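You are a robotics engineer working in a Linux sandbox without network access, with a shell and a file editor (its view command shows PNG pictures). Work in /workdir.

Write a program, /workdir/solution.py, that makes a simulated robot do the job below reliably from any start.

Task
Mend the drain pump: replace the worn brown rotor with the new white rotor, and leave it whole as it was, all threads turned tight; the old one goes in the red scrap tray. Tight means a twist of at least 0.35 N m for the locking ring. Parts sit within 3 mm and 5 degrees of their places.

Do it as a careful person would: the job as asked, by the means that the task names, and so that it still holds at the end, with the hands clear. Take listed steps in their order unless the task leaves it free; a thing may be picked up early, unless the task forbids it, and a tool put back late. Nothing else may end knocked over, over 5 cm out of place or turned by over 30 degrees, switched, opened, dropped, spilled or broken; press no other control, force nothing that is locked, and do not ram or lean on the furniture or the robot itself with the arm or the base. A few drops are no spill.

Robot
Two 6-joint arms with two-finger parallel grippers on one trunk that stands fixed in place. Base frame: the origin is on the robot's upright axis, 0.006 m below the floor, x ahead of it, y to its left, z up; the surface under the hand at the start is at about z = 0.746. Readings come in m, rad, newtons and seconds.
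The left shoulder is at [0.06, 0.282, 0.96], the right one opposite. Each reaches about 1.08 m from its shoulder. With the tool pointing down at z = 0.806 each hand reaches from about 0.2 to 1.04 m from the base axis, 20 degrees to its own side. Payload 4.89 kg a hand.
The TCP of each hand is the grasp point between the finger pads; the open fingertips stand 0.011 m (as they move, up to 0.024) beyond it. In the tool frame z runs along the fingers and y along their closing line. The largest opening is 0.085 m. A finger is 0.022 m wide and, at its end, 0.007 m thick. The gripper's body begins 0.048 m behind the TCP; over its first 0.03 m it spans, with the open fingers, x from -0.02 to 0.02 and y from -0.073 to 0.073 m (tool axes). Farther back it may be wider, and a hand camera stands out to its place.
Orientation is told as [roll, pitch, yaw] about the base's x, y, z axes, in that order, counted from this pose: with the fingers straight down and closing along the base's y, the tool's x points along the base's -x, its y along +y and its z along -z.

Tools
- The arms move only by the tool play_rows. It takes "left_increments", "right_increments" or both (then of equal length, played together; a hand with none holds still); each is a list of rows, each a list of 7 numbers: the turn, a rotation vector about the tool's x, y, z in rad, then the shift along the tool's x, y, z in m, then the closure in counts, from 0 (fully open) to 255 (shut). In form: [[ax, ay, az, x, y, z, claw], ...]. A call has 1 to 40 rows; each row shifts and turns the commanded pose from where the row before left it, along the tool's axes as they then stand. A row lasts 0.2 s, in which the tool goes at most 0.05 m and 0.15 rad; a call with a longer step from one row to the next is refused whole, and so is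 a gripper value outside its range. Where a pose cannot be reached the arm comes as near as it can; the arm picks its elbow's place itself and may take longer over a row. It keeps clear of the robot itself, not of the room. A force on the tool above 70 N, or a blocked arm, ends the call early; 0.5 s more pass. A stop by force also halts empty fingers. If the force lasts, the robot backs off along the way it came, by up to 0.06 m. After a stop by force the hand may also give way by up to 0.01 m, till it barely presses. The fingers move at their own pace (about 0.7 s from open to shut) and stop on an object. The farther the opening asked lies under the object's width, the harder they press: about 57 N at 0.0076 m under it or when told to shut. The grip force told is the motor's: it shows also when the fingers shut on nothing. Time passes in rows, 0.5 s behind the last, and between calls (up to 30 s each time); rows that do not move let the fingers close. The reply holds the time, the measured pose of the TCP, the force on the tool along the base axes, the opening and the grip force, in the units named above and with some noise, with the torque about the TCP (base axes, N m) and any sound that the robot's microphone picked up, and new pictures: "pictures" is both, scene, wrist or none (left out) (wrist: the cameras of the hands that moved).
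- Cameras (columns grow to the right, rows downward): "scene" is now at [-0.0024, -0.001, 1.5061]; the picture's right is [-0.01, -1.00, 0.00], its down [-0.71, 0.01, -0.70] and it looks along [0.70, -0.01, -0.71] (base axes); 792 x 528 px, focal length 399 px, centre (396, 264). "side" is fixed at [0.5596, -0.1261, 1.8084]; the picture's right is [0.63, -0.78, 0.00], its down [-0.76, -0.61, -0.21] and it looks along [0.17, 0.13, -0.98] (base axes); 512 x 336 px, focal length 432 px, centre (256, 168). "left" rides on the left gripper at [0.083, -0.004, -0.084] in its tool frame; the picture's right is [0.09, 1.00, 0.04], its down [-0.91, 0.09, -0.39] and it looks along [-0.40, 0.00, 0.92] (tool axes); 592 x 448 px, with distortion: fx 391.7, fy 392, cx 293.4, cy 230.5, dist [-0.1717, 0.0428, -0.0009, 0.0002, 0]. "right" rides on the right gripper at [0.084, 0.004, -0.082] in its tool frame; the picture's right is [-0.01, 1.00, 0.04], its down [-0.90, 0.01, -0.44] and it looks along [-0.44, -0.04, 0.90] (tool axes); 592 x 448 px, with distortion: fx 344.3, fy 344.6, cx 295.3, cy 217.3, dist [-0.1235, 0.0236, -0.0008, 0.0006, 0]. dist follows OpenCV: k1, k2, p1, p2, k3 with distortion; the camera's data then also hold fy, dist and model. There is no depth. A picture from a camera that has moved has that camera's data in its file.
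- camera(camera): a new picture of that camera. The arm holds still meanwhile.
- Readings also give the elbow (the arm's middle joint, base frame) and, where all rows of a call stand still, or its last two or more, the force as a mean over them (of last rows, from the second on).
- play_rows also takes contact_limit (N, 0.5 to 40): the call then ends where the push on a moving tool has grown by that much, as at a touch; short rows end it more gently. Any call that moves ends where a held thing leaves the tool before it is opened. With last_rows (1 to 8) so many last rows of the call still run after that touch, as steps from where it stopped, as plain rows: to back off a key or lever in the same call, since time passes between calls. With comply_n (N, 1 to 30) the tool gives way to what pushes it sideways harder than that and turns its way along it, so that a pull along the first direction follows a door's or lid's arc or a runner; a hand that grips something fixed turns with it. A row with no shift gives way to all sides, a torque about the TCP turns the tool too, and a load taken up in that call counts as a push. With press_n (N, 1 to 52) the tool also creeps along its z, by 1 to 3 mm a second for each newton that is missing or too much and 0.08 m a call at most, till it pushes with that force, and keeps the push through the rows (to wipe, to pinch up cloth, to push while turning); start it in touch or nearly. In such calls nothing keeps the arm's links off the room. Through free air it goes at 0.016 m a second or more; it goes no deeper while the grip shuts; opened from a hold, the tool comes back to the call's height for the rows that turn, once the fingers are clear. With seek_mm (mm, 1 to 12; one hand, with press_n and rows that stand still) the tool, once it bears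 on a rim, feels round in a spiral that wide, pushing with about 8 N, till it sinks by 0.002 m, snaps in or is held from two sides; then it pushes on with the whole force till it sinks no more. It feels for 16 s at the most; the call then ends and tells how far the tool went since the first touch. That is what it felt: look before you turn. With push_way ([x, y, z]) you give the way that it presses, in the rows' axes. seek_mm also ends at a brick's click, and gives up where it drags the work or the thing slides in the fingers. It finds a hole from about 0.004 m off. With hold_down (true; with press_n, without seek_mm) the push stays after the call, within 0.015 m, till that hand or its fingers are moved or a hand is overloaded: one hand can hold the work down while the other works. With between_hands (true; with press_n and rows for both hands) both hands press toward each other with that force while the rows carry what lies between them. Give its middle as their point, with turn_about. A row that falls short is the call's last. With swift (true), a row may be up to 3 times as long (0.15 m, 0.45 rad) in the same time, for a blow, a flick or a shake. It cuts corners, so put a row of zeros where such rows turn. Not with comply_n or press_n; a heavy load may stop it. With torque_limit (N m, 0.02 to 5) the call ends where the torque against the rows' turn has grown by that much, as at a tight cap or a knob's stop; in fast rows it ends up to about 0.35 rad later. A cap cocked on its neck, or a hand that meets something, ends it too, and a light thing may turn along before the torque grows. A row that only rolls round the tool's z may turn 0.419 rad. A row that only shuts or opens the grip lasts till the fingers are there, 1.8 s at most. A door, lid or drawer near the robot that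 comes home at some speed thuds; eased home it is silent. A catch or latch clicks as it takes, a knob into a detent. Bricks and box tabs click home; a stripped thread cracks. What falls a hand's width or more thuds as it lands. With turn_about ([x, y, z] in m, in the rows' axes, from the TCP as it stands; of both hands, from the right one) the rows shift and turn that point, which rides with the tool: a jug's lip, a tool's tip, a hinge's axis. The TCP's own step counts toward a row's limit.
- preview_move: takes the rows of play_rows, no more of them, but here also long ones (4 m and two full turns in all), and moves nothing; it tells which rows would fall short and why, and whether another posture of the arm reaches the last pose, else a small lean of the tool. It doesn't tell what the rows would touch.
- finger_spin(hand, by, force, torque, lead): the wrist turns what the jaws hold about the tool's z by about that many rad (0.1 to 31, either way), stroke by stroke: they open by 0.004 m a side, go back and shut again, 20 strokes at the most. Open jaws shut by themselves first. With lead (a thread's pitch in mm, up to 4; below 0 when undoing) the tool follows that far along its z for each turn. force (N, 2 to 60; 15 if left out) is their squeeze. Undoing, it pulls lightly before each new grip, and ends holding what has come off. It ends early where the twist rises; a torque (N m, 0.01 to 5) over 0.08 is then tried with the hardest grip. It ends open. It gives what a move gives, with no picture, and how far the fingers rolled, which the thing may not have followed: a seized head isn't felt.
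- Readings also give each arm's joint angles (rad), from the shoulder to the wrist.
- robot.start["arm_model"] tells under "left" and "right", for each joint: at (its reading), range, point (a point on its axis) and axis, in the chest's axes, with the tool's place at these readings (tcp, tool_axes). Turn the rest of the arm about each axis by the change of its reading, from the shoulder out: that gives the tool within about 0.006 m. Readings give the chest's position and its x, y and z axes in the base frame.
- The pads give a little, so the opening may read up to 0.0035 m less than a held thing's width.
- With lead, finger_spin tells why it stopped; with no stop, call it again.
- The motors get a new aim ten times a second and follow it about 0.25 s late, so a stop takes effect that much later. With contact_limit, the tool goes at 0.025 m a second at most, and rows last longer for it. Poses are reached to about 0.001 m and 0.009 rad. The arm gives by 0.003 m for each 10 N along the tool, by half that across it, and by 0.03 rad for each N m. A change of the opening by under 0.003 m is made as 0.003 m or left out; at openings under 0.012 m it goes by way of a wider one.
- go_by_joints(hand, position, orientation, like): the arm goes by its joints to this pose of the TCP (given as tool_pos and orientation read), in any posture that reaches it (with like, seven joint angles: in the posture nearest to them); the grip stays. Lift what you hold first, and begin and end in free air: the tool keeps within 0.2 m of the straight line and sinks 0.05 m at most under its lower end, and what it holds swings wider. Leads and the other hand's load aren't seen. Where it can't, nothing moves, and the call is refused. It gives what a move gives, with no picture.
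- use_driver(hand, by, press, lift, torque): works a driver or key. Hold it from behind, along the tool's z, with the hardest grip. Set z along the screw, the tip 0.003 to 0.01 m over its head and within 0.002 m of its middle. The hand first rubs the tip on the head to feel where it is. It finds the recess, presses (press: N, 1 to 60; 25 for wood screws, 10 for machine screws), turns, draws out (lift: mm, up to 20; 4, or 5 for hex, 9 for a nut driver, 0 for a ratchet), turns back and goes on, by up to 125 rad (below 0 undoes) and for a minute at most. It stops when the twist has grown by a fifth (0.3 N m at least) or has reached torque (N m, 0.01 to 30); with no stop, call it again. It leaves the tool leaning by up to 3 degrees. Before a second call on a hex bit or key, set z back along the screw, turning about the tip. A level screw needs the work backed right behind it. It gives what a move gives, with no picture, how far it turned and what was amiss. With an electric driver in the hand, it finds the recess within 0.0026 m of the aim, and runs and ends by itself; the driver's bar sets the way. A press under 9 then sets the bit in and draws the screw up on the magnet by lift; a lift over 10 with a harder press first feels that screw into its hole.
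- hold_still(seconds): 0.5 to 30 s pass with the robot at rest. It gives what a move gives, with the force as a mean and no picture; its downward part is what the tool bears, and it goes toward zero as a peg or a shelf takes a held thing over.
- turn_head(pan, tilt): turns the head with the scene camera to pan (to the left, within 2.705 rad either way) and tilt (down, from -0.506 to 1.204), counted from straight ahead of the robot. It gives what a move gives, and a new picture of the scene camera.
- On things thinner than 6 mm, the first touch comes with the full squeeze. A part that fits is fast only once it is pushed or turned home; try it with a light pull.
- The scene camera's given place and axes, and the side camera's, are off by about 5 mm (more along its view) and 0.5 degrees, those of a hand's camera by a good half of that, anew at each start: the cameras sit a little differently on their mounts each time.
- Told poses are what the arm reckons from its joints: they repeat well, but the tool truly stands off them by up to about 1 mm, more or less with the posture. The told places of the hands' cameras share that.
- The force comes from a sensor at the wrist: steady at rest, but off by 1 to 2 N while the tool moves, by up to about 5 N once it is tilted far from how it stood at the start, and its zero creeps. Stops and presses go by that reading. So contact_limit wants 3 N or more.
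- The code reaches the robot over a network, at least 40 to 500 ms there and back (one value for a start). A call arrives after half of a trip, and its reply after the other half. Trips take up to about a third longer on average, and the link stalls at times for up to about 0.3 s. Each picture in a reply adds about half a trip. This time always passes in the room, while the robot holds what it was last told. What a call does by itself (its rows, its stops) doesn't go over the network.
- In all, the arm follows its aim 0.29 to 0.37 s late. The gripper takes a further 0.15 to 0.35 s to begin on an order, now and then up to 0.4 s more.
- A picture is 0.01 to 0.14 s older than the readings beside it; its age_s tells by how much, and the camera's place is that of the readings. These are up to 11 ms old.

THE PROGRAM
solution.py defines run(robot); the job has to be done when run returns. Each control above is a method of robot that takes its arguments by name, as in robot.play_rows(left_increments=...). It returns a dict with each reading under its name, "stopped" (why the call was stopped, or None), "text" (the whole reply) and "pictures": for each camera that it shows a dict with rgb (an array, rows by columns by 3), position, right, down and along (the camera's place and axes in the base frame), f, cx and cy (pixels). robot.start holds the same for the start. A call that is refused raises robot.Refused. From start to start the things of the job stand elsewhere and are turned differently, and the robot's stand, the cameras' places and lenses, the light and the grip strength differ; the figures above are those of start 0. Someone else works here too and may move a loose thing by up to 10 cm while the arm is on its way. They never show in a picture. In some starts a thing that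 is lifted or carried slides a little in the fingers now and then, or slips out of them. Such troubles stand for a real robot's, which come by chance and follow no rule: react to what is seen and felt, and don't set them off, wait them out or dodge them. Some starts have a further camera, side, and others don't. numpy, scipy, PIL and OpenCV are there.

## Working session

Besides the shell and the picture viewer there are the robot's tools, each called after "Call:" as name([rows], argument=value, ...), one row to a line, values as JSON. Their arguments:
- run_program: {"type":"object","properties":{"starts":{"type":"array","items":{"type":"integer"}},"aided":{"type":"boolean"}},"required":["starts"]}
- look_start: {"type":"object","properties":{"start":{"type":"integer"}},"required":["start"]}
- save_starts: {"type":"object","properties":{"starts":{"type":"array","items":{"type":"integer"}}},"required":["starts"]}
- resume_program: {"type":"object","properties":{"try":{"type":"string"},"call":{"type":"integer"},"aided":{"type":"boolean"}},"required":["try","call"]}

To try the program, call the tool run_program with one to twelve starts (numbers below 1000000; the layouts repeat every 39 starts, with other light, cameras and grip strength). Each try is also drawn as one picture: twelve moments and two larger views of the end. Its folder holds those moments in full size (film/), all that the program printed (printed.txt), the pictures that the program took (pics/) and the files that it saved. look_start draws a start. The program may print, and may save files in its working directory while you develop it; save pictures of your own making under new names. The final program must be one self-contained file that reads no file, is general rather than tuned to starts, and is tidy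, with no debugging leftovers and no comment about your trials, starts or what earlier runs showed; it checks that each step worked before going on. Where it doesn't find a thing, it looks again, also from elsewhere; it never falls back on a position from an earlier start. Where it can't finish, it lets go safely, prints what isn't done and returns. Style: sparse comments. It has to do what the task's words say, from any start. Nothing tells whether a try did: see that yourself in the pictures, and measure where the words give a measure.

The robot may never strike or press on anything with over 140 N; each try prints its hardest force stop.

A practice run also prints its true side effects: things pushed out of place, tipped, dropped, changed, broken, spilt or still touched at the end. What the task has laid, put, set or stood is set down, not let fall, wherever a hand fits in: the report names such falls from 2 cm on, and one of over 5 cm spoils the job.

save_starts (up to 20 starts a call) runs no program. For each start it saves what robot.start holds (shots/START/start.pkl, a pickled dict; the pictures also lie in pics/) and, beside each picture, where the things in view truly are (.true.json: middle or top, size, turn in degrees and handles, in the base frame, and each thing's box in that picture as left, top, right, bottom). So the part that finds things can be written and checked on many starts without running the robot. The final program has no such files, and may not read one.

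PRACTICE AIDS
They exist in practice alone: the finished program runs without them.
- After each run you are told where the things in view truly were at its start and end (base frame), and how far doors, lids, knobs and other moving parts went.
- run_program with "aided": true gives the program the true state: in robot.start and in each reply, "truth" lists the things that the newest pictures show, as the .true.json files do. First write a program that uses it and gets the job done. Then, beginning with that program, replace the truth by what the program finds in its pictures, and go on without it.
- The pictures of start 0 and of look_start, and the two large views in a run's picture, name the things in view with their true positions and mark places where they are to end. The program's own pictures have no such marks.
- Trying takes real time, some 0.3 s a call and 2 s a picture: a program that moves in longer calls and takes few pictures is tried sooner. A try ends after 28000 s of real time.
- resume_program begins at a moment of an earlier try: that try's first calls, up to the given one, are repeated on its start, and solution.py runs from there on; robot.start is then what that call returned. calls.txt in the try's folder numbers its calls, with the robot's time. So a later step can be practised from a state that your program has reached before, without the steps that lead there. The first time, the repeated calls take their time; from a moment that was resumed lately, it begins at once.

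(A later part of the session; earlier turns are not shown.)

```bash
cd /workdir && cat src/b_find.py
```

```text
def ramp(value, low, high):
    return np.clip((value - low) / (high - low), 0, 1).astype(np.float32)


def blueness(view):
    red, blue = view.tint[..., 0], view.tint[..., 1]
    return ramp(blue, 0.17, 0.33) * ramp(blue - red, 0.4, 0.65) * view.clear


def redness(view):
    red, blue = view.tint[..., 0], view.tint[..., 1]
    return ramp(red + 0.4 * blue, 0.4, 0.55) * view.clear


def woodness(view):
    red, blue = view.tint[..., 0], view.tint[..., 1]
    return ramp(red, -0.02, 0.1) * ramp(red - blue, 0.2, 0.4) * view.clear


class Palette:
    """The tints (log red/green, log blue/green, log brightness) of things in the present light."""

    def __init__(self):
        self.tints = {}

    def learn(self, name, views, points):
        seen = [sample(view.tint, pixels)[sample(view.clear, pixels) > 0.99]
                for view, own in zip(views, points) for pixels in [view.project(own)]]
        self.tints[name] = np.median(np.vstack(seen), axis=0)

    def likeness(self, name, view):
        if name == "ring":
            return blueness(view)
        own = self.tints[name]
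        rivals = [tint[:2] for other, tint in self.tints.items()
                  if other != name and {name, other} != {"cover", "new rotor"}]
        rivals += [own[:2] + [0.7, 0.15], own[:2] + [-0.4, 0.5]]
        if name != "table":
            rivals.append((self.tints["table"][:2] + self.tints["wood"][:2]) / 2)
        like = view.clear * ramp(view.tint[..., 2] - own[2], -1.05, -0.75)
        for rival in rivals:
            way = rival - own[:2]
            like = np.minimum(like, ramp((view.tint[..., :2] - own[:2]) @ way / (way @ way), 0.7, 0.35))
        return like

    def darkness(self, view):
        return ramp(view.tint[..., 2] - self.tints["table"][2], -0.3, -0.65)


def square(middle, first, second, cell, count):
    steps = np.arange(-count, count + 1) * cell
    return middle + steps[None, :, None] * first + steps[:, None, None] * second


def level_square(middle, cell, count):
    return square(middle, *np.eye(3)[:2], cell, count)


def surface(part, view, grid):
    """Along the sight lines through grid: the first point hit, and where it is coloured or black."""
    way = grid[..., None, :] + unit(grid - view.eye)[..., None, :] * np.arange(-0.036, 0.036, 0.0015)[:, None]
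    inside = part.contains(way)
    points = np.take_along_axis(way, inside.argmax(-1)[..., None, None], -2)[..., 0, :]
    magnet = ((points - part.foot) @ part.axis < part.tubes[0, 3]) & (part.name == "new rotor")
    return points, inside.any(-1) & ~magnet, inside.any(-1) & magnet


def shown_surface(part, view, others):
    grid = square(part.middle, *across(unit(part.middle - view.eye)), 0.002, 19)
    points, coloured, _ = surface(part, view, grid)
    return points[coloured][~view.hidden(points[coloured], others)]


def align(part, views, colours):
    """Slide the part's silhouette onto the patch of its colour. Gives the overlap and the part."""
    cell, count, slack = 0.002, 20, 10
    weights, total, overlaps = 1e-3 * np.eye(3), 1e-3 * part.middle, []
    for view, (like, dark) in zip(views, colours):
        grid = square(part.middle, *across(unit(part.middle - view.eye)), cell, count + slack)
        _, coloured, black = surface(part, view, grid[slack:-slack, slack:-slack])
        coloured, black, pixels = coloured.astype(np.float32), black.astype(np.float32), view.project(grid)
        near = cv2.dilate(coloured, np.ones((9, 9))) - coloured
        within, spilt, black_seen = (cv2.matchTemplate(sample(image, pixels), mask, cv2.TM_CCORR)
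                                     for image, mask in ((like, coloured), (like, near), (dark, black)))
        overlap = (within + black_seen) / (coloured.sum() + black.sum() + spilt)
        row, column = np.unravel_index(overlap.argmax(), overlap.shape)
        ray = unit(grid[row + count, column + count] - view.eye)
        aside = np.eye(3) - np.outer(ray, ray)
        weights, total = weights + aside, total + aside @ view.eye
        overlaps.append(overlap.max())
    return np.mean(overlaps), part.shifted(np.linalg.solve(weights, total) - part.middle)


def patches(views, likes, middle, span, heights, size):
    """Places about middle where all views show a lone patch of this size, the clearest first."""
    cell = 0.004
    grids = np.array([level_square(np.r_[middle[:2], z], cell, int(span / cell)) for z in heights])
    strength = np.ones(grids.shape[:-1])
    for view, like in zip(views, likes):
        for level, seen in zip(strength, sample(like, view.project(grids))):
            fine, wide = (cv2.GaussianBlur(seen, (0, 0), spread * size / cell) for spread in (0.35, 0.8))
            np.minimum(level, fine - 1.3 * wide, out=level)
    places = []
    while strength.max() > 0.06 and len(places) < 8:
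        places.append(grids[np.unravel_index(strength.argmax(), strength.shape)])
        strength[np.linalg.norm((grids - places[-1])[..., :2], axis=-1) < size] = 0
    return places


def resting_tilts(name):
    """The tilts at which the part lies still on a level top."""
    return np.radians({"ring": (0, 90, 180), "cover": (0, 110, 180)}.get(name, (0, 76, 180)))


def leaning_axes(tilts, step):
    return [np.array([np.sin(tilt) * np.cos(a), np.sin(tilt) * np.sin(a), np.cos(tilt)])
            for tilt in tilts
            for a in np.linspace(0, 2 * np.pi, int(2 * np.pi * np.sin(tilt) / step) + 1, endpoint=False)]


def match_score(part, views, palette, others):
    colour = np.concatenate([
        sample(palette.likeness(part.name, view), view.project(shown_surface(part, view, others)))
        for view in views])
    return edge_score(part, views, others) * min(colour.sum() / max(len(colour), 10) / 0.7, 1)


def refine(part, views, palette, others):
    """The score and the fitted part. A part that looks level is taken to be level."""
    free, = fit([part], views, 0.005 * np.eye(3), 0.15 * np.array(across(part.axis)), others)
    results = [(match_score(free, views, palette, others), free)]
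    if free.tilt < 0.12:
        level = replace(free, foot=free.middle - UP * free.length / 2, axis=UP)
        level, = fit([level], views, 0.005 * np.eye(3), (), others, reaches=(3, 2, 1.5))
        results.append((match_score(level, views, palette, others) + 0.025, level))
    return max(results, key=lambda result: result[0])


def recognise(name, place, scale, views, palette, others):
    """The best score and pose for a part that lies somehow at this place."""
    colours = [(palette.likeness(name, view), palette.darkness(view)) for view in views]
    half = SHAPES[name][-1, 3] * scale / 2
    results = [(0, None)]
    for axes in (leaning_axes(resting_tilts(name), 0.35), leaning_axes(np.radians([22, 48, 125, 158]), 0.45)):
        tries = [align(Part(name, place - half * axis, axis, scale), views, colours) for axis in axes]
        tries.sort(key=lambda entry: -entry[0])
        results += [refine(part, views, palette, others) for overlap, part in tries[:4] if overlap > 0.25]
        if max(score for score, _ in results) > CLEAR_MATCH or tries[0][0] < 0.2:
            break
    return max(results, key=lambda result: result[0])


@dataclass(frozen=True, eq=False)
class Box:
    middle: np.ndarray
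    axes: np.ndarray
    half: np.ndarray

    def covers(self, points, margin=0.0):
        return (np.abs((points - self.middle) @ self.axes) < self.half + margin)[..., :2].all(-1)

    def walls(self):
        return [Box(self.middle + sign * self.axes[:, i] * (self.half[i] - 0.003), self.axes,
                    np.where(np.arange(3) == i, 0.003, self.half)) for i in (0, 1) for sign in (-1, 1)]

    def distance(self, points):
        beyond = np.abs((points - self.middle) @ self.axes) - self.half
        return np.linalg.norm(np.maximum(beyond, 0), axis=-1) + np.minimum(beyond.max(-1), 0)


def tray_in(view, middle, foot):
    """The red tray as a box, if the view shows the whole of it."""
    cell, count = 0.002, 170
    grid = level_square(np.r_[middle[:2], foot + 0.022], cell, count)
    red = (sample(redness(view), view.project(grid)) > 0.5).astype(np.uint8)
    red = cv2.morphologyEx(red, cv2.MORPH_OPEN, np.ones((3, 3)))
    outlines, _ = cv2.findContours(red, cv2.RETR_EXTERNAL, cv2.CHAIN_APPROX_SIMPLE)
    if not outlines:
        return None
    centre, sides, angle = cv2.minAreaRect(max(outlines, key=cv2.contourArea))
    if min(sides) * cell < 0.09 or not 0.11 < max(sides) * cell < 0.18:
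        return None
    return Box(np.r_[grid[0, 0, :2] + np.array(centre) * cell, foot + 0.014], turn(UP * np.radians(angle)),
               np.r_[np.array(sides) * cell / 2, 0.014])


class Bench:
    """What is known of the work place. Its origin is the foot of the seated cover."""

    def __init__(self, origin, scale, views):
        self.origin, self.scale = origin, scale
        self.parts, self.tray = {}, None
        self.axes = self.board_axes(views)

    def board_axes(self, views):
        low, high = np.array(FIXTURES["board"]).T[:, :2]
        grid = level_square(np.r_[(low + high) / 2, BOARD_TOP], 8, 34).reshape(-1, 3)
        inset = np.minimum(grid[:, :2] - low, high - grid[:, :2]).min(1)
        grid, sign = grid[np.abs(inset) < 30], np.sign(inset[np.abs(inset) < 30])
        choices = turn(UP * np.radians(np.arange(360))[:, None])
        points = self.origin + self.scale * np.einsum("aij,nj->ani", choices, grid)
        votes = sum(sample(woodness(view) - 0.5 * view.clear, view.project(points)) @ sign for view in views)
        return choices[votes.argmax()]

    def point(self, *local):
        return self.origin + self.axes @ local * self.scale

    def height(self, level):
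        return self.origin[2] + level * self.scale

    def seat(self, name):
        return Part(name, self.point(0, 0, SEATS[name]), UP, self.scale)

    def solids(self, without=None):
        return [Part("housing", self.origin, UP, self.scale),
                *(part for name, part in self.parts.items() if name != without)]

    def boxes(self):
        boxes = [Box(self.point(*np.mean(spans, 1)), self.axes, np.ptp(spans, axis=1) * self.scale / 2)
                 for spans in FIXTURES.values()]
        return boxes + (self.tray.walls() if self.tray else [])

    def distance(self, points, without=None):
        """From each point to the nearest thing. A slope behind the board stands for the leaflet."""
        over = points[:, 2] - self.height(TABLE_TOP)
        behind = (points - self.origin) @ self.axes[:, 1] - 0.175
        gaps = [over, 0.9 * (0.35 * np.minimum(over, 0.35) - behind)]
        return np.min(gaps + [thing.distance(points) for thing in self.boxes() + self.solids(without)], axis=0)
```

```bash
cd /workdir && cat src/c_arm.py
```

```text
class Hitch(Exception):
    """Something did not go as planned."""


class Arm:
    """A pose is a pair: the TCP's position, and the tool's axes as the columns of a matrix."""

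    def __init__(self, robot, side):
        self.robot, self.side = robot, side
        self.claw, self.held_width = 0, None
        self.mount = np.zeros(6)
        self.read(robot.start)
        model = robot.start["arm_model"][side]
        joints = np.array(model["point"]) + robot.start["chest position"]
        sideways, pointing = np.array(model["axis"][1]), self.axes[:, 2]
        self.shoulder = joints[0]
        self.hand_length = (self.position - joints[5]) @ pointing
        wrist = self.position - self.hand_length * pointing
        self.wrist_length = np.linalg.norm(wrist - joints[5])
        self.wrist_aside = (wrist - self.shoulder) @ sideways
        self.length = np.linalg.norm(np.cross(joints[[3, 4]] - joints[[1, 3]], sideways), axis=1).sum()
        self.roll_limit = model["range"][6][1] - 0.25
        picture = robot.start["pictures"].get(side) or robot.camera(camera=side)["pictures"][side]
        self.eye = self.axes.T @ (picture["position"] - self.position)
        self.gaze = self.axes.T @ picture["along"]

    @property
    def pose(self):
        return self.position, self.axes

    def read(self, reply):
        own = {key[len(self.side) + 1:]: value for key, value in reply.items() if key.startswith(self.side)}
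        self.position = np.array(own["tool_pos"])
        self.axes = Rotation.from_euler("xyz", own["orientation"]).as_matrix() @ POINTING_DOWN
        self.width = own["width"]
        self.force = np.array(own.get("mean force", own["ft_force"]))
        self.torque = np.array(own["ft_torque"])

    def wrist(self, position, pointing):
        """The three wrist joints' places, from the hand inward, and the axis of the elbow."""
        outer = position - self.hand_length * pointing
        x, y, _ = outer - self.shoulder
        heading = np.arctan2(y, x) - np.arcsin(np.clip(self.wrist_aside / np.hypot(x, y), -1, 1))
        sideways = np.array([-np.sin(heading), np.cos(heading), 0])
        middle = outer - self.wrist_length * unit(np.cross(pointing, sideways))
        return np.array([outer, middle, middle - self.wrist_aside * sideways]), sideways

    def axes_for(self, position, pointing, roll):
        joints, _ = self.wrist(position, pointing)
        x = turn(pointing * roll) @ unit(joints[1] - joints[0])
        return np.array([x, np.cross(pointing, x), pointing]).T

    def roll(self, position, axes):
        unrolled = self.axes_for(position, axes[:, 2], 0)
        return np.arctan2(axes[:, 0] @ unrolled[:, 1], axes[:, 0] @ unrolled[:, 0])

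    def spare_reach(self, position, pointing):
        joints, sideways = self.wrist(position, pointing)
        stretch = np.linalg.norm(joints[2] - self.shoulder)
        return min(self.length - stretch, stretch - 0.25, 0.82 - abs(pointing @ sideways))

    def reaches(self, position, axes, spare=0.01):
        return (self.spare_reach(position, axes[:, 2]) > spare
                and abs(self.roll(position, axes)) < self.roll_limit + 0.1)

    def path(self, start, goal, pace=0.035):
        """Poses on a straight line, eased at both ends, with the wrist kept inside its range."""
        rolls = self.roll(*start), self.roll(*goal)

        def between(share):
            position = start[0] + share * (goal[0] - start[0])
            pointing = unit(start[1][:, 2] + share * (goal[1][:, 2] - start[1][:, 2]))
            return position, self.axes_for(position, pointing, rolls[0] + share * (rolls[1] - rolls[0]))

        rough = [between(share)[1] for share in np.linspace(0, 1, 7)]
        swing = 6 * max(np.linalg.norm(turn_vector(a.T @ b)) for a, b in zip(rough, rough[1:]))
        count = int(1.5 * max(np.linalg.norm(goal[0] - start[0]) / pace, swing / 0.135)) + 1
        return [between(t * t * (3 - 2 * t)) for t in np.arange(1, count + 1) / count]

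    def play(self, steps, **options):
        """Play rows of (turn, shift). Tells why they were stopped, if they were."""
        for first in range(0, len(steps), 40):
            rows = [[*map(float, step), self.claw] for step in steps[first:first + 40]]
            reply = self.robot.play_rows(**{self.side + "_increments": rows}, **options)
            self.read(reply)
            if self.held_width and self.width < 0.6 * self.held_width:
                self.held_width = None
                raise Hitch("the part slipped out of the fingers")
            if reply["stopped"]:
                return reply["stopped"]
        return None

    def follow(self, poses, **options):
        steps = [np.r_[turn_vector(axes.T @ next_axes), axes.T @ (next_position - position)]
                 for (position, axes), (next_position, next_axes) in zip([self.pose, *poses], poses)]
        stop = self.play(steps + [np.zeros(6)], **options)
        if stop:
            raise Hitch(stop)

    def move(self, pose, pace=0.035, **options):
        self.follow(self.path(self.pose, pose, pace), **options)

    def trim(self, pose):
        """Take out what is left of the error. The arm's aim moves by whole millimetres."""
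        for _ in range(3):
            shift, twist = pose[0] - self.position, turn_vector(pose[1] @ self.axes.T)
            shift, twist = shift * (np.abs(shift) > 0.00065), twist * (np.abs(twist) > 0.0065)
            if not (shift.any() or twist.any()):
                return
            self.move((self.position + shift, turn(twist) @ self.axes), 0.005)

    def slide(self, shift, pace, **options):
        count = int(np.linalg.norm(shift) / pace) + 1
        return self.play([np.r_[0, 0, 0, self.axes.T @ shift / count]] * count, **options)

    def feel(self, shift, pace=0.0012):
        """Go gently by shift. Tells whether something was touched."""
        return bool(self.slide(shift, pace, contact_limit=4))

    def seek(self):
        self.play([np.zeros(6)] * 5, press_n=7, seek_mm=4, push_way=(-UP @ self.axes).tolist())

    def spin(self, angle, pace, pitch=0.0, **options):
        count = int(abs(angle) / pace) + 1
        return self.play([np.array([0, 0, 1, 0, 0, pitch / (2 * np.pi)]) * angle / count] * count, **options)

    def rest(self, rows=3):
        self.play([np.zeros(6)] * rows)

    def open(self, width=FULL_OPENING):
        self.held_width = None
        claw = int(np.clip(SHUT * (1 - width / FULL_OPENING), 0, SHUT))
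        if claw != self.claw:
            self.claw = claw
            self.rest(1)

    def shut(self, width):
        self.claw = SHUT
        self.rest(1)
        if self.width > width + 0.004:
            self.rest()
        if abs(self.width - width) > 0.004:
            found = self.width
            self.open(max(width, found) + 0.02)
            raise Hitch(f"the fingers closed on {found:.3f} m instead of {width:.3f} m")
        self.held_width = self.width

    def picture(self):
        picture = self.robot.camera(camera=self.side)["pictures"][self.side]
        return View(picture, (*self.pose, self.width), self.mount)

    def balls(self, pose, width):
        """The hand, its camera and the wrist as balls: their middles and radii."""
        tip, half = finger_length(width), width / 2
        finger = [(x, half + 0.0035, tip - z, 0.0038) for x in (-0.008, 0, 0.008) for z in (0.003, 0.009)]
        finger += [(x, half + 0.0075, tip - z, 0.0075) for x in (-0.005, 0.005) for z in (0.014, 0.024, 0.034)]
        finger += [(0, half + 0.016, tip - 0.05, 0.018), (0, half / 2 + 0.032, -0.062, 0.023)]
        own = np.array([(x, sign * y, z, r) for x, y, z, r in finger for sign in (-1, 1)]
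                       + [(0, y, -0.1, 0.04) for y in (-0.025, 0.025)]
                       + [(0, 0, -0.068, 0.02), (0, 0, -0.17, 0.045), (*self.eye, 0.035)])
        joints, _ = self.wrist(pose[0], pose[1][:, 2])
        return np.vstack([pose[0] + own[:, :3] @ pose[1].T, joints]), np.r_[own[:, 3], [0.07] * 3]

    def stow(self):
        position = self.shoulder * [1, 1.05, 1] + [0.34, 0, 0.15]
        self.move((position, self.axes_for(position, -UP, 0)))
```

```bash
cd /workdir && cat src/d_job.py | head -420
```

```text
@dataclass(frozen=True, eq=False)
class Grasp:
    pose: tuple
    width: float
    opening: float
    slant: float

    def backed(self, distance):
        return self.pose[0] - distance * self.pose[1][:, 2], self.pose[1]


def raised(pose, rise):
    return pose[0] + rise * UP, pose[1]


class Worker:
    """Looks for parts, takes them and sets them down, keeping clear of what is on the bench."""

    def __init__(self, arm, bench):
        self.arm, self.bench = arm, bench
        self.palette = Palette()
        self.held = None

    def room(self, pose, width, held=None, without=None):
        middles, radii = self.arm.balls(pose, width)
        if held:
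            rims = held.moved(*pose).outline(pose[0] + 1, 0.012)[0]
            middles, radii = np.vstack([middles, rims]), np.r_[radii, np.zeros(len(rims))]
        return (self.bench.distance(middles, without) - radii).min()

    def waypoint(self, pose, height):
        position = np.r_[pose[0][:2], height]
        inward = unit((self.arm.shoulder - position) * [1, 1, 0])
        for _ in range(25):
            if self.arm.spare_reach(position, pose[1][:, 2]) > 0.008:
                break
            position = position + 0.01 * inward
        return position, self.arm.axes_for(position, pose[1][:, 2], self.arm.roll(*pose))

    def travel(self, goal):
        arm = self.arm
        pace = 0.025 if self.held else 0.04
        wanted = min(0.02, *(self.room(pose, arm.width, self.held) - 0.002 for pose in (arm.pose, goal)))
        top = max(arm.position[2], goal[0][2])
        best = -np.inf, None
        for rise in (None, 0.0, 0.03, 0.06, 0.1, 0.14, 0.2):
            vias = [] if rise is None else [self.waypoint(pose, top + rise) for pose in (arm.pose, goal)]
            stops = [arm.pose, *vias, goal]
            poses = [pose for leg in zip(stops, stops[1:]) for pose in arm.path(*leg, pace)]
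            room = min(self.room(pose, arm.width, self.held)
                       if arm.spare_reach(pose[0], pose[1][:, 2]) > 0 else -1 for pose in poses)
            best = max(best, (room, poses), key=lambda entry: entry[0])
            if room >= wanted:
                break
        if best[0] < min(wanted, 0.005) - 0.004:
            raise Hitch("there is no clear way for the hand")
        arm.follow(best[1])

    def viewpoints(self, target, distance, roll, lean):
        """Poses from which the camera sees target, beginning with the one asked for."""
        arm = self.arm
        outward = unit((target - arm.shoulder) * [1, 1, 0])
        choices = [(farther / 0.06 + more / 0.25 + abs(other) / 0.4, farther, more, other)
                   for farther in (0, 0.03, 0.06, 0.1, 0.15) for more in np.arange(0, 0.9, 0.1)
                   for other in (0, -0.4, 0.4, -0.8, 0.8, -1.3, 1.3, -1.9, 1.9)]
        for _, farther, more, other in sorted(choices):
            pointing = np.sin(lean + more) * outward - np.cos(lean + more) * UP
            axes = arm.axes_for(target, pointing, roll + other)
            position = target - axes @ (arm.eye + (distance + farther) * arm.gaze)
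            if arm.reaches(position, axes) and self.room((position, axes), arm.width, self.held) > 0.015:
                sight = target - np.arange(0.05, distance, 0.01)[:, None] * (axes @ arm.gaze)
                if self.bench.distance(sight).min() > 0.004:
                    yield position, axes

    def look(self, target, distance=0.19, roll=0.0, lean=0.0, unlike=None):
        """A picture of target; with unlike, from another direction than that view's."""
        for pose in self.viewpoints(target, distance, roll, lean):
            if unlike is None or angle_between(pose[1] @ self.arm.gaze, unit(target - unlike.eye)) > 0.35:
                self.travel(pose)
                return self.arm.picture()
        raise Hitch("the camera cannot get a view of the place")

    def overviews(self, near):
        """Views from high up that cover the bench, beginning near this place."""
        places = [self.bench.point(x, y, BOARD_TOP)
                  for x, y in ((0, -170), (170, 20), (-170, 20), (280, -200), (-280, -200),
                               (420, 50), (-420, 50), (0, -380))]
        places.sort(key=lambda place: np.linalg.norm(place - near))
        for roll in (0.0, 1.6, -1.6):
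            for place in places if roll == 0 else places[:3]:
                if next(self.viewpoints(place, 0.36, roll, 0), None):
                    yield place, self.look(place, 0.36, roll)

    def examine(self, name, place, expected=None):
        """Look closely at a place from two sides. Gives the part, if it is there or nearby."""
        bench = self.bench
        views = [self.look(place, roll=0.9)]
        views.append(self.look(place, roll=-0.3, unlike=views[0]))
        others = bench.solids(name)
        score, part = refine(expected, views, self.palette, others) if expected else (0, None)
        likes = [self.palette.likeness(name, view) for view in views]
        heights = np.arange(bench.height(TABLE_TOP) + 0.008, bench.height(50), 0.008)
        for patch in patches(views, likes, place, 0.13, heights, 2 * bench.seat(name).radius)[:3]:
            if score < CLEAR_MATCH:
                score, part = max((score, part), recognise(name, patch, bench.scale, views, self.palette, others),
                                  key=lambda result: result[0])
        if score < FAIR_MATCH or part.lowest < bench.height(TABLE_TOP) - 0.006:
            return None
        return part

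    def likely_places(self, name, view, middle):
        bench = self.bench
        colours = [(self.palette.likeness(name, view), self.palette.darkness(view))]
        model, rated = bench.seat(name), []
        for place in patches([view], [colours[0][0]], middle, 0.35, [bench.height(BOARD_TOP + 25)], 2 * model.radius):
            if (place - bench.origin) @ bench.axes[:, 1] < 0.2:
                overlap, part = max((align(replace(model, foot=place - axis * model.length / 2, axis=axis), [view], colours)
                                     for axis in leaning_axes(resting_tilts(name), 0.6)), key=lambda entry: entry[0])
                rated.append((overlap, part.middle))
        return [place for overlap, place in sorted(rated, key=lambda entry: -entry[0])[:3] if overlap > 0.35]

    def search(self, name, near):
        tried = []
        for middle, view in self.overviews(near):
            for place in self.likely_places(name, view, middle):
                fresh = sum(np.linalg.norm(place - other) < 0.03 for other in tried) < 2
                if fresh and next(self.viewpoints(place, 0.19, 0, 0), None):
                    tried.append(place)
                    part = self.examine(name, place)
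                    if part:
                        return part
        raise Hitch(f"the {name} is nowhere to be seen")

    def locate(self, name):
        bench = self.bench
        self.arm.open()
        last = bench.parts.get(name)
        part = last and self.examine(name, last.middle, last)
        if not part:
            bench.parts.pop(name, None)
            part = self.search(name, last.middle if last else self.arm.position)
        elif np.linalg.norm(part.middle - last.middle) > 0.05:
            bench.parts[name] = part
            part = self.examine(name, part.middle, part) or part
        bench.parts[name] = part
        return part

    def locate_tray(self):
        bench = self.bench
        foot = bench.height(BOARD_TOP)
        near = bench.tray.middle if bench.tray else self.arm.position
        tray = bench.tray and tray_in(self.look(near, 0.32), near, foot)
        views = self.overviews(near)
        while not tray:
            middle, view = next(views, (None, None))
            if view is None:
                raise Hitch("the scrap tray is nowhere to be seen")
            tray = tray_in(view, middle, foot)
        bench.tray = tray

    def free_spot(self):
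        """A place on the bare table, near the pump and well away from everything."""
        bench, cell = self.bench, 0.005
        for middle, view in self.overviews(bench.point(0, -170, TABLE_TOP)):
            grid = level_square(np.r_[middle[:2], bench.height(TABLE_TOP)], cell, 60)
            bare = sample(cv2.medianBlur(self.palette.likeness("table", view), 5), view.project(grid)) > 0.3
            room = cv2.distanceTransform(np.pad(bare, 1).astype(np.uint8), cv2.DIST_L2, 5)[1:-1, 1:-1] * cell
            for part in bench.parts.values():
                room = np.minimum(room, np.linalg.norm((grid - part.middle)[..., :2], axis=-1) - 0.05)
            cost = np.linalg.norm(grid - bench.origin, axis=-1) - 3 * np.minimum(room, 0.09)
            for spot in grid[room > 0.06][np.argsort(cost[room > 0.06])]:
                if self.arm.spare_reach(spot + 0.15 * UP, -UP) > 0.05:
                    return spot
        raise Hitch("there is no free place on the table")

    def grasps(self, part, greatest_slant):
        """Grasps that the arm reaches with room for the hand, the plainest first."""
        arm, choices = self.arm, []
        first, second = across(part.axis)
        for way, (width, limit) in zip((-1, 1), GRIPS[part.name]):
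            width *= part.scale
            for around in np.radians(np.arange(0, 360, 15)):
                closing = np.cos(around) * first + np.sin(around) * second
                for lean in np.radians(np.arange(-80, 81, 8)) if abs(closing[2]) < 0.3 else ():
                    pointing = way * (np.cos(lean) * part.axis + np.sin(lean) * np.cross(closing, part.axis))
                    slant, tilt = angle_between(pointing, -part.axis), angle_between(pointing, -UP)
                    if slant > greatest_slant or tilt > 1.0:
                        continue
                    corner = 0.009 * np.cos(lean) + 0.011 * abs(np.sin(lean))
                    position = part.at(limit) - way * corner * part.axis + (0.009 - finger_length(width)) * pointing
                    pose = position, np.array([np.cross(closing, pointing), closing, pointing]).T
                    cost = slant ** 2 + tilt ** 2 + 2 * abs(closing[2]) + 0.01 * abs(arm.roll(*pose))
                    choices += [(cost + extra, Grasp(pose, width, min(width + gap, FULL_OPENING), slant), margin)
                                for extra, gap, margin in ((0, 0.024, 0.001), (0.5, 0.012, 0.0), (3, 0.008, -0.002))]
        for _, grasp, margin in sorted(choices, key=lambda choice: choice[0]):
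            poses = grasp.pose, grasp.backed(0.02), grasp.backed(0.045), raised(grasp.pose, 0.03)
            if all(arm.reaches(*pose) and self.room(pose, grasp.opening, without=part.name) > margin for pose in poses):
                yield grasp

    def placing(self, held, axes, width, goal, rise):
        """The pose, nearest to these axes, that puts the held part at goal coming from above."""
        now = axes @ held.axis
        hinge = np.cross(now, goal.axis)
        hinge = unit(hinge) if np.linalg.norm(hinge) > 1e-6 else axes[:, 1]
        righted = turn(hinge * angle_between(now, goal.axis)) @ axes
        for around in sorted(np.radians(np.arange(-180, 180, 15)), key=abs):
            turned = turn(goal.axis * around) @ righted
            pose = goal.foot - turned @ held.foot, turned
            if (angle_between(turned[:, 2], -UP) < 1.05 and abs(turned[2, 1]) < 0.3
                    and self.arm.reaches(*pose) and self.arm.reaches(*raised(pose, rise), spare=0.004)
                    and self.room(pose, width + 0.008, without=held.name) > -0.002):
                return pose
        return None

    def take(self, part, grasp):
        """Close the fingers on the part, if it is still where it was seen."""
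        arm = self.arm
        self.travel(grasp.backed(0.045))
        self.confirm(part)
        arm.open(grasp.opening)
        arm.trim(grasp.backed(0.045))
        if arm.slide(0.045 * grasp.pose[1][:, 2], 0.005, contact_limit=5):
            raise Hitch(f"the fingers met something on the way to the {part.name}")
        arm.trim(grasp.pose)
        self.confirm(part)
        arm.shut(grasp.width)
        self.hold(part)

    def hold(self, part):
        self.bench.parts.pop(part.name, None)
        self.held = part.seen_from(*self.arm.pose)

    def confirm(self, part):
        views, others = [self.arm.picture()], self.bench.solids(part.name)
        seen, = fit([part], views, 0.003 * np.eye(3), (), others)
        if (np.linalg.norm(seen.foot - part.foot) > 0.004
                or match_score(seen, views, self.palette, others) < 0.7 * FAIR_MATCH):
            raise Hitch(f"the {part.name} is no longer where it was")

    def check_hold(self):
        """See how the part sits in the fingers now."""
        arm, views = self.arm, [self.arm.picture()]
        x, y, z = arm.axes.T
        expected = self.held.moved(*arm.pose)
        pads = arm.position + z * (finger_length(arm.width) - 0.007)
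        shifts, turns = [0.003 * x, 0.0007 * y, 0.003 * z], [0.01 * x, 0.1 * y]
        results = []
        for sunk, swung in sorted(((s, a) for s in (0, 0.005, 0.01) for a in (0, -0.2, 0.2, -0.4, 0.4, -0.6, 0.6)),
                                  key=lambda change: change[0] / 0.02 + abs(change[1])):
            guess = expected.shifted(-pads).moved(pads - sunk * UP, turn(swung * y))
            seen, = fit([guess], views, shifts, turns)
            results.append((match_score(seen, views, self.palette, ()), seen))
            if results[-1][0] > CLEAR_MATCH and len(results) in (1, 9):
                break
        score, seen = max(results, key=lambda result: result[0])
        if score < 0.7 * FAIR_MATCH:
            raise Hitch(f"the {seen.name} does not sit in the fingers as it should")
        self.held = seen.seen_from(*arm.pose)

    def lift(self):
        """Raise the held part straight up till it is clear of what it stood in."""
        arm, bench = self.arm, self.bench
        part = self.held.moved(*arm.pose)
        rise = 0.03
        if np.linalg.norm((part.middle - bench.origin)[:2]) < 0.04:
            rise = max(solid.foot[2] + solid.length for solid in bench.solids()) + 0.012 - part.lowest
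        if arm.slide(max(rise, 0.01) * UP, 0.005, contact_limit=12):
            arm.rest()
            raise Hitch(f"the {part.name} did not come up freely")

    def bring(self, goal, rise):
        """Hold the part over goal. Gives the pose that would put it there."""
        arm = self.arm
        for approach in (self.travel, lambda pose: arm.move(pose, 0.01)):
            self.check_hold()
            pose = self.placing(self.held, arm.axes, arm.width, goal, rise)
            if pose is None:
                raise Hitch(f"the {goal.name} cannot be put in place as it is held")
            approach(raised(pose, rise))
        return pose

    def let_go(self):
        arm = self.arm
        part = self.held.moved(*arm.pose)
        arm.open(arm.width + 0.02)
        self.held = None
        self.bench.parts[part.name] = part
        self.back_off()

    def back_off(self):
        self.arm.slide(-0.045 * self.arm.axes[:, 2], 0.01)

    def set_down(self, goal, rise=0.025):
        arm = self.arm
        pose = self.bring(goal, rise)
        touched = arm.feel((pose[0][2] + 0.006 - arm.position[2]) * UP, 0.004) or arm.feel(-0.026 * UP)
        if not touched or arm.position[2] > pose[0][2] + 0.015:
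            arm.slide(0.03 * UP, 0.01)
            raise Hitch(f"the {goal.name} found no footing")
        self.let_go()

    def resting_poses(self, name, spot):
        """How the part may be laid on this spot: upright first, then with its top toward the arm."""
        inward = unit((self.arm.shoulder - spot) * [1, 1, 0])
        for tilt in resting_tilts(name):
            for axis in sorted(leaning_axes([tilt], 0.7), key=lambda axis: -axis @ inward):
                part = Part(name, spot, axis, self.bench.scale)
                yield part.shifted(spot - np.r_[part.middle[:2], part.lowest])

    def put_aside(self, part):
        """Set the part on the free table, as near to upright as one grasp allows."""
        spot = self.free_spot()
        grasps = list(islice(self.grasps(part, np.pi), 40))
        for goal in self.resting_poses(part.name, spot):
            for grasp in grasps:
                if self.placing(part.seen_from(*grasp.pose), grasp.pose[1], grasp.width, goal, 0.03):
                    self.take(part, grasp)
                    self.lift()
                    self.set_down(goal)
                    return
        raise Hitch(f"the hand cannot get at the {part.name}")

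    def fetch(self, part, goal, rise, greatest_slant):
        """Pick the part up so that it can go to goal. If that takes a fresh grip, put it aside."""
        for grasp in islice(self.grasps(part, greatest_slant), 20):
            if self.placing(part.seen_from(*grasp.pose), grasp.pose[1], grasp.width, goal, rise):
                self.take(part, grasp)
                self.lift()
                return True
        self.put_aside(part)
        return False

    def recover(self):
        """After a hitch: end with an empty hand, clear of the work."""
        arm = self.arm
        if self.held and arm.held_width:
            try:
                self.lift()
                goals = self.resting_poses(self.held.name, self.free_spot())
                goal = next((goal for goal in goals if self.placing(self.held, arm.axes, arm.width, goal, 0.03)), None)
                if goal:
                    self.set_down(goal)
            except Hitch as hitch:
                print(f"While putting the part down: {hitch}.")
        if self.held and arm.held_width:
            arm.held_width = None
            arm.feel((self.bench.height(TABLE_TOP) - arm.position[2]) * UP, 0.003)
            self.let_go()
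        if self.held:
            fallen = self.held.moved(*arm.pose)
            self.bench.parts[fallen.name] = fallen.shifted((self.bench.height(BOARD_TOP) - fallen.lowest) * UP)
            self.held = None
        arm.open(arm.width + 0.015 if arm.claw == SHUT else arm.width)
        if self.room(arm.pose, FULL_OPENING) < 0.02:
            self.back_off()


class Repair(Worker):
    """The steps of the job. Each gives True once it has seen that it is done."""

    def __init__(self, arm, bench):
        super().__init__(arm, bench)
        self.twist = 0.0

    def survey(self):
        """Measure the pump, and with it the kit's size, the camera's mounting and the colours."""
        ring, views = self.bench.seat("ring"), []
        self.bench.parts = {name: self.bench.seat(name) for name in ("ring", "cover")}
        for distance, roll, lean in ((0.34, 0, 0), (0.24, -1.0, 0), (0.2, -2.2, 0), (0.18, -0.6, 0.4),
                                     (0.18, 0.9, 0), (0.18, 2.2, 0), (0.17, 0, 0)):
            views.append(self.look(ring.middle, distance, roll, lean))
            likes = [blueness(view) for view in views]
            places = patches(views[-1:], likes[-1:], ring.middle, 0.1, [ring.middle[2]], 0.06)
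            if not places:
                raise Hitch("the locking ring is not in view")
            if len(views) == 1:
                ring = ring.shifted(places[0] - ring.middle)
            _, ring = align(ring, views, [(like, like) for like in likes])
            self.bench.origin = ring.at(-SEATS["ring"])
            self.bench.parts = {name: self.bench.seat(name) for name in ("ring", "cover")}
        cover, ring = fit([self.bench.seat("cover"), ring], views, 0.01 * np.eye(3), calibrate=True,
                          reaches=(12, 10, 8, 6, 4, 3, 2, 2, 1.5))
        if edge_score(ring, views, [cover]) < FAIR_MATCH:
            raise Hitch("the pump's outline is not clear")
        self.arm.mount = views[0].mount
        bench = self.bench = Bench(np.r_[ring.foot[:2], cover.foot[2]], cover.scale, views)
        bench.parts = {"ring": ring, "cover": cover}
        bench.tray = tray_in(views[0], bench.origin, bench.height(BOARD_TOP))
        self.palette.learn("cover", views, [shown_surface(cover, view, [ring]) for view in views])
        for name, y, level in (("wood", -58, BOARD_TOP), ("table", -110, TABLE_TOP)):
            strip = np.array([bench.point(x, y, level) for x in range(-150, 150, 3)])
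            self.palette.learn(name, views, [strip] * len(views))
        self.palette.tints["new rotor"] = self.palette.tints["cover"] + [0.03, -0.05, 0.45]
        self.palette.tints["old rotor"] = self.palette.tints["cover"] + [0.4, -0.36, -0.7]
        return True

    def find_new_rotor(self):
        self.bench.parts["new rotor"] = self.search("new rotor", self.bench.point(*np.mean(FIXTURES["holder"], 1)))
        return True

    def on_pump(self, part):
        return (np.linalg.norm((part.middle - self.bench.origin)[:2]) < 0.04
                and part.middle[2] > self.bench.height(-25))

    def proud(self, part):
        """How high the part stands over its seat; endless if it is off the axis or askew."""
        offset = part.middle - self.bench.seat(part.name).middle
        return offset[2] if np.linalg.norm(offset[:2]) < 0.003 and part.tilt < 0.06 else np.inf

    def grip_ring(self, ring, roll):
        arm = self.arm
        width, limit = GRIPS["ring"][0]
        width *= ring.scale
        position = ring.at(limit) + finger_length(width) * UP
        self.take(ring, Grasp((position, arm.axes_for(position, -UP, roll)), width, FULL_OPENING, 0))

    def regrip_ring(self, ring, roll):
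        arm = self.arm
```

```bash
cd /workdir && cat src/d_job.py | tail -n +421; cat dev/debug.py dev/build.sh dev/vt.py tmp/t2.py
```

```text
        width = arm.width
        position = ring.at(GRIPS["ring"][0][1]) + finger_length(width) * UP
        self.held, self.bench.parts["ring"] = None, ring
        arm.open(width + 0.014)
        arm.spin(roll - arm.roll(*arm.pose), 0.4)
        arm.trim((position, arm.axes_for(position, -UP, arm.roll(*arm.pose))))
        arm.shut(width)
        self.hold(ring)

    def unscrew(self, ring):
        """Turn the ring off its thread, and end holding it."""
        arm, end = self.arm, self.arm.roll_limit
        arm.rest()
        unladen = arm.force[2]
        self.grip_ring(ring, end)
        for _ in range(8):
            before = arm.roll(*arm.pose)
            arm.spin(-0.3, 0.05)
            arm.spin(-end - arm.roll(*arm.pose), 0.3, PITCH)
            ring = ring.shifted(UP * PITCH * (before - arm.roll(*arm.pose)) / (2 * np.pi))
            if ring.foot[2] > self.bench.height(SEATS["ring"] + THREAD_LENGTH) - 0.0003:
                caught = arm.feel(0.004 * UP)
                arm.rest()
                if not caught and arm.force[2] > unladen - 1.5:
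                    return
            self.regrip_ring(ring, end)
        raise Hitch("the ring does not come off its thread")

    def remove_ring(self):
        ring = self.locate("ring")
        if not self.on_pump(ring):
            return True
        if self.proud(ring) > (THREAD_LENGTH + 2.5) * ring.scale:
            self.put_aside(ring)
            return False
        goal = replace(ring, foot=self.free_spot(), axis=UP)
        self.twist = 0.0
        self.unscrew(ring)
        self.lift()
        self.set_down(goal)
        return False

    def remove_cover(self):
        cover = self.locate("cover")
        if not self.on_pump(cover):
            return True
        if self.proud(cover) < 0.002:
            self.bench.origin = np.r_[cover.foot[:2], self.bench.origin[2]]
        self.put_aside(cover)
        return False

    def scrap_old_rotor(self):
        bench = self.bench
        self.locate_tray()
        rotor = self.locate("old rotor")
        if bench.tray.covers(rotor.at(25), -0.012) and rotor.lowest < bench.height(BOARD_TOP) + 0.012:
            return True
        goal = replace(rotor, foot=bench.tray.middle - 0.01 * UP, axis=UP)
        if self.fetch(rotor, goal, 0.045, 0.8):
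            self.locate_tray()
            self.set_down(replace(goal, foot=bench.tray.middle - 0.01 * UP), 0.045)
        return False

    def insert(self, part, proud=0.0):
        """Fetch the part and feel it down to its seat, or to so much above it. Ends holding it."""
        arm, goal = self.arm, self.bench.seat(part.name)
        entry = ENTRIES[part.name] * goal.scale
        if not self.fetch(part, goal, entry + 0.012, 0.45):
            return False
        for _ in range(3):
            pose = self.bring(goal, entry + 0.012)
            arm.trim(raised(pose, entry + 0.012))
            home = pose[0][2] + proud
            arm.feel(-(0.008 + entry - CATCHES[part.name] * goal.scale) * UP, 0.004)
            for _ in range(3):
                arm.feel((home - 0.004 - arm.position[2]) * UP, 0.0015)
                if arm.position[2] < home + 0.002:
                    return True
                arm.seek()
            self.lift()
        raise Hitch(f"the {part.name} does not go into its seat")

    def mount(self, name):
        part = self.locate(name)
        if self.proud(part) < 0.002:
            return True
        if self.insert(part):
            self.let_go()
        return False

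    def felt_twist(self):
        readings = []
        for _ in range(4):
            self.arm.rest(1)
            readings.append(self.arm.torque[2])
        return np.mean(readings)

    def screw_down(self, ring):
        """Run the held ring down its thread till it bears, then tighten it by feel."""
        arm, end = self.arm, self.arm.roll_limit
        seat = self.bench.seat("ring").foot[2]
        for stroke in range(7):
            before = arm.roll(*arm.pose)
            press = {"press_n": 5} if stroke == 0 else {}
            if arm.spin(end - before, 0.15, PITCH, torque_limit=0.25, **press):
                break
            sunk = PITCH * (arm.roll(*arm.pose) - before) / (2 * np.pi)
            ring = ring.shifted(-UP * min(sunk, ring.foot[2] - seat))
            self.regrip_ring(ring, -end)
        else:
            return
        if arm.roll(*arm.pose) > end - 0.8:
            self.regrip_ring(self.held.moved(*arm.pose), 0)
        for _ in range(25):
            arm.spin(0.026, 0.03)
            self.twist = self.felt_twist() if arm.torque[2] > TWIST_NEEDED else arm.torque[2]
            if self.twist > TWIST_AIM:
                return

    def fasten_ring(self):
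        ring = self.locate("ring")
        proud, thread = self.proud(ring), THREAD_LENGTH * ring.scale
        if self.twist > 1.3 * TWIST_NEEDED:
            if proud < 0.0015:
                return True
            self.remove_ring()
            return False
        if proud < thread + 0.002:
            self.grip_ring(ring, -self.arm.roll_limit)
            self.screw_down(ring)
            self.let_go()
        elif self.insert(ring, thread):
            self.let_go()
        return False

    def withdraw(self):
        self.arm.open()
        self.travel(self.waypoint((self.bench.point(0, -170, 0), POINTING_DOWN), self.bench.height(0) + 0.2))
        return True

    def steps(self):
        return [("find the pump", self.survey),
                ("find the new rotor", self.find_new_rotor),
                ("take off the locking ring", self.remove_ring),
                ("take off the cover", self.remove_cover),
                ("put the worn rotor in the scrap tray", self.scrap_old_rotor),
                ("put in the new rotor", lambda: self.mount("new rotor")),
                ("put back the cover", lambda: self.mount("cover")),
                ("screw the locking ring tight", self.fasten_ring),
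                ("check the scrap tray", self.scrap_old_rotor),
                ("take the hand clear", self.withdraw)]

    def attempt(self, title, step):
        for _ in range(10):
            try:
                if step():
                    return True
            except (Hitch, self.arm.robot.Refused) as hitch:
                print(f"While trying to {title}: {hitch}.")
                with suppress(Hitch, self.arm.robot.Refused):
                    self.recover()
        return False


def sight_pump(view):
    """A first idea of the bench from the head camera: a blue ring amid wood."""
    blue, wood = blueness(view), woodness(view)
    ring_height = ROUGH_TABLE_HEIGHT + (SEATS["ring"] + 9 - TABLE_TOP) * 0.001
    middle = view.on_level(view.centre, ring_height)
    for place in patches([view], [blue], middle, 0.9, [ring_height], 0.06):
        below = view.on_level(view.project(place), ROUGH_TABLE_HEIGHT)
        if sample(wood, view.project(level_square(below, 0.01, 10))).mean() > 0.25:
            return Bench(place - 0.007 * UP, 0.001, [view])
    return None


def find_bench(robot, arms):
    bench = sight_pump(View(robot.start["pictures"]["scene"]))
    if bench:
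        return bench
    for arm in arms:
        arm.stow()
    for pan in (0.0, -0.5, 0.5, -1.0, 1.0):
        bench = sight_pump(View(robot.turn_head(pan=pan, tilt=0.8)["pictures"]["scene"]))
        if bench:
            return bench
    return None


def run(robot):
    right, left = arms = Arm(robot, "right"), Arm(robot, "left")
    bench = find_bench(robot, arms)
    if bench is None:
        print("Not done: the pump was not found, so nothing was changed.")
        return
    over_pump = bench.point(0, 0, 95)
    spare = [arm.spare_reach(over_pump, -UP) for arm in arms]
    arm, idle = (right, left) if spare[0] > min(0.03, spare[1]) else (left, right)
    idle.stow()
    repair = Repair(arm, bench)
    steps = repair.steps()
    for index, (title, step) in enumerate(steps):
        if not repair.attempt(title, step):
            with suppress(Hitch, robot.Refused):
                repair.withdraw()
            print("Not done: " + "; ".join(title for title, _ in steps[index:]) + ".")
            return
    print(f"Done: the new rotor is in, the ring is tight ({repair.twist:.2f} N m), the worn rotor is in the tray.")


# ---- debug harness (not part of the final program)
import pickle as _pk, time as _tm
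np.set_printoptions(suppress=True, linewidth=200, precision=4)
_S = dict(t=0, truth={}, n=0, calls=0, depth=0)
_TN = {'ring': 'locking ring', 'cover': 'pump cover', 'old rotor': 'worn brown rotor', 'new rotor': 'white rotor'}
def _log(*a): print(f"[{_S['t']:6.1f} c{_S['calls']} v{_S['n']}]" + ' ' * _S['depth'], *a)
class _R:
    def __init__(s, r): s._r = r; s.start = r.start; s.Refused = r.Refused
    def __getattr__(s, k):
        f = getattr(s._r, k)
        def g(**kw):
            r = f(**kw); _S['calls'] += 1; _S['t'] = r.get('t', _S['t'])
            if k == 'camera': _S['truth'] = {t['name']: t for t in r.get('truth', []) if 'centre' in t}; _S['pic'] = r['pictures'][kw['camera']]
            extra = [l for l in r['text'].split('\n') if not l.startswith(('t:', 'left', 'right', 'chest', 'head', 'taken', 'stops so'))]
            if extra: _log('   !', ' | '.join(l.split('; the commanded')[0] for l in extra)[:230])
            return r
        return g
def _cmp(p):
    t = _S['truth'].get(_TN[p.name])
    s = f"{p.name} mid {p.middle} tilt {np.degrees(p.tilt):.1f}"
    if t: s += f"  ERR {((p.middle - t['centre']) * 1000).round(1)} truetilt {t['tilt']} yaw {t['yaw']}"
    return s
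def _wrap(cls, name, after=None, before=None):
    f = getattr(cls, name) if cls else globals()[name]
    def g(*a, **k):
        if before: before(*a, **k)
        r = f(*a, **k)
        if after: after(r, *a, **k)
        return r
    if cls: setattr(cls, name, g)
    else: globals()[name] = g
def _pic(v, arm):
    _S['n'] += 1
    w = _S.get('w')
    st = w and dict(origin=w.bench.origin, scale=w.bench.scale, axes=w.bench.axes, tints=dict(w.palette.tints),
                    parts={n: (p.foot, p.axis) for n, p in w.bench.parts.items()}, held=w.held and (w.held.name, w.held.foot, w.held.axis))
    import inspect
    who = [f.function for f in inspect.stack(0)[1:12] if f.function not in ('g', '<lambda>')]
    pic = dict(_S['pic']); pic['rgb'] = cv2.imencode('.png', np.asarray(pic['rgb']))[1]
    _pk.dump(dict(pic=pic, hand=(*arm.pose, arm.width), mount=arm.mount, truth=_S['truth'], state=st, who=who, call=_S['calls']), open(f"v{_S['n']:03d}.pkl", 'wb'))
_wrap(Arm, 'picture', _pic)
_wrap(Worker, '__init__', lambda r, s, *a: (_S.update(w=s), _log('arm', s.arm.side, 'rough', s.bench.origin)))
_wrap(None, 'match_score', lambda r, *a: _S.setdefault('sc', []).append(round(float(r), 2)))
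def _sc():
    s = _S.pop('sc', []); return f"best {max(s, default=0)} of {len(s)} first {s[:2]}"
_wrap(Repair, 'survey', lambda r, s: _log('survey', _cmp(s.bench.parts['cover']), '|', _cmp(s.bench.parts['ring']), 'k', round(s.bench.scale * 1000, 4), 'mount', (s.arm.mount * 1000).round(1), 'yaw', np.degrees(turn_vector(s.bench.axes)[2]).round(1), {k: v.round(2) for k, v in s.palette.tints.items()}))
_wrap(Worker, 'examine', lambda r, s, n, *a: _log('examine', _cmp(r) if r else n + ' NONE', _sc()))
_wrap(Worker, 'confirm', lambda r, s, p: _log('confirm', _sc()))
_wrap(Worker, 'check_hold', lambda r, s: _log('hold', _cmp(s.held.moved(*s.arm.pose)), 'in hand', (s.held.foot * 1000).round(1), np.degrees(s.held.axis[:2]).round(1), _sc()))
_wrap(Worker, 'take', lambda r, s, p, g: _log('took', p.name, 'slant', round(np.degrees(g.slant)), 'tilt', round(np.degrees(angle_between(g.pose[1][:, 2], -UP))), 'roll', round(s.arm.roll(*g.pose), 2), 'w', s.arm.width, round(g.width, 4), 'in hand', (s.held.foot * 1000).round(1), 'F', s.arm.force))
_wrap(Worker, 'let_go', None, lambda s: _log('let go', s.held.name, s.held.moved(*s.arm.pose).foot, 'F', s.arm.force))
_wrap(Worker, 'free_spot', lambda r, s: _log('spot', r, 'local', (r - s.bench.origin) @ s.bench.axes))
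_wrap(Worker, 'locate_tray', lambda r, s: _log('tray', s.bench.tray.middle, s.bench.tray.half * 2, _S['truth'].get('red scrap tray', {}).get('centre')))
_wrap(Arm, 'feel', lambda r, s, *a: _log('feel', r, (a[0] * 1000).round(1)[2], s.position, 'F', s.force))
_wrap(Arm, 'seek', lambda r, s: _log('seek', s.position, 'F', s.force))
_wrap(Arm, 'spin', lambda r, s, a, *b, **k: _log('spin', round(a, 2), 'roll', round(s.roll(*s.pose), 3), s.position, 'F', s.force, 'T', s.torque, s.width))
_wrap(Repair, 'felt_twist', lambda r, s, *a: _log('twist', round(r, 2)))
_wrap(Repair, 'attempt', None, lambda s, t, *a: _log('==', t, 'cpu', round(_tm.process_time(), 1)))
_run = run
def run(robot):
    _run(_R(robot))
#!/bin/bash
cd /workdir; cat src/a_vision.py src/b_find.py src/c_arm.py src/d_job.py > dev/sol.py
cat dev/sol.py "$@" > solution.py; python3 -c "import ast;ast.parse(open('/workdir/solution.py').read())"
import sys, json, pickle, time
sys.path.insert(0,'/workdir/src')
from sol import *
np.set_printoptions(suppress=True, linewidth=200, precision=4)
def load(f):
    p=json.load(open(f+'.json')); p['rgb']=cv2.imread(f+'.png')[:,:,::-1].copy(); return p
def handview(f,start,arm,w=0.085,mount=np.zeros(6)):
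    d=pickle.load(open(f'/workdir/shots/{start}/start.pkl','rb')); p0=d['pictures'][arm]
    R0=Rotation.from_euler('xyz',d[arm+'_orientation']).as_matrix()@POINTING_DOWN
    cp=R0.T@(p0['position']-d[arm+'_tool_pos']); cR=R0.T@np.array([p0[k] for k in('right','down','along')]).T
    p=load(f); R=np.array([p[k] for k in('right','down','along')]).T@cR.T
    v=View(p,(np.array(p['position'])-R@cp,R,w),mount); v.hand=(np.array(p['position'])-R@cp,R,w); return v
def overlay(view,parts,others=(),half=100,z=3,text=''):
    c=view.project(parts[0].middle).round().astype(int)
    im=cv2.copyMakeBorder((view.rgb*(0.6+0.4*view.clear[...,None])*min(2.5,110/view.rgb.mean())).clip(0,255).astype(np.uint8),400,400,400,400,0)
    c=np.clip(c,-200,700)
    im=im[c[1]-half+400:c[1]+half+400,c[0]-half+400:c[0]+half+400]
    im=cv2.resize(im,(int(2*half*z),)*2,interpolation=cv2.INTER_CUBIC)[:,:,::-1].copy()
    for p in parts:
        pts,n=view.edges(p,[q for q in parts if q is not p]+list(others))
        for q in (view.project(pts)-c+half+0.5)*z-0.5:
            cv2.circle(im,tuple((q*16).astype(int)),10,(0,255,255),-1,cv2.LINE_AA,4)
    cv2.putText(im,text,(3,14),0,0.45,(255,255,255),1)
    return im
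def sheet(ims,cols,out):
    ims=list(ims)
    while len(ims)%cols: ims.append(np.zeros_like(ims[0]))
    cv2.imwrite(out,np.vstack([np.hstack(ims[i:i+cols]) for i in range(0,len(ims),cols)]))
import sys; sys.path.insert(0,'dev')
from vt import *
import glob, os
class Rb: pass
for s in sorted(map(int,os.listdir('shots'))):
    d=pickle.load(open(f'shots/{s}/start.pkl','rb')); th={}
    for f in glob.glob(f'shots/{s}/pics/*.true.json'):
        for t in json.load(open(f))['things']:
            if 'centre' in t: th[t['name']]=t
    c=th['pump cover']; o=np.array([*c['centre'][:2],c['foot_top_z'][0]])
    b=sight_pump(View(d['pictures']['scene']))
    r=Rb(); r.start=d; A=[Arm(r,x) for x in ('right','left')]
    if s==0: print({k:v for k,v in A[0].__dict__.items() if k in('hand_length','wrist_length','wrist_aside','length')},A[1].wrist_aside,A[0].roll(*A[0].pose),A[1].roll(*A[1].pose))
    print(s, b and (((b.origin-o)*1000).round(),round(np.degrees(turn_vector(b.axes)[2])-c['yaw'])),[round(a.spare_reach(o+[0,0,.095],-UP)*1000) for a in A] if s<39 else '',end='; ')
```

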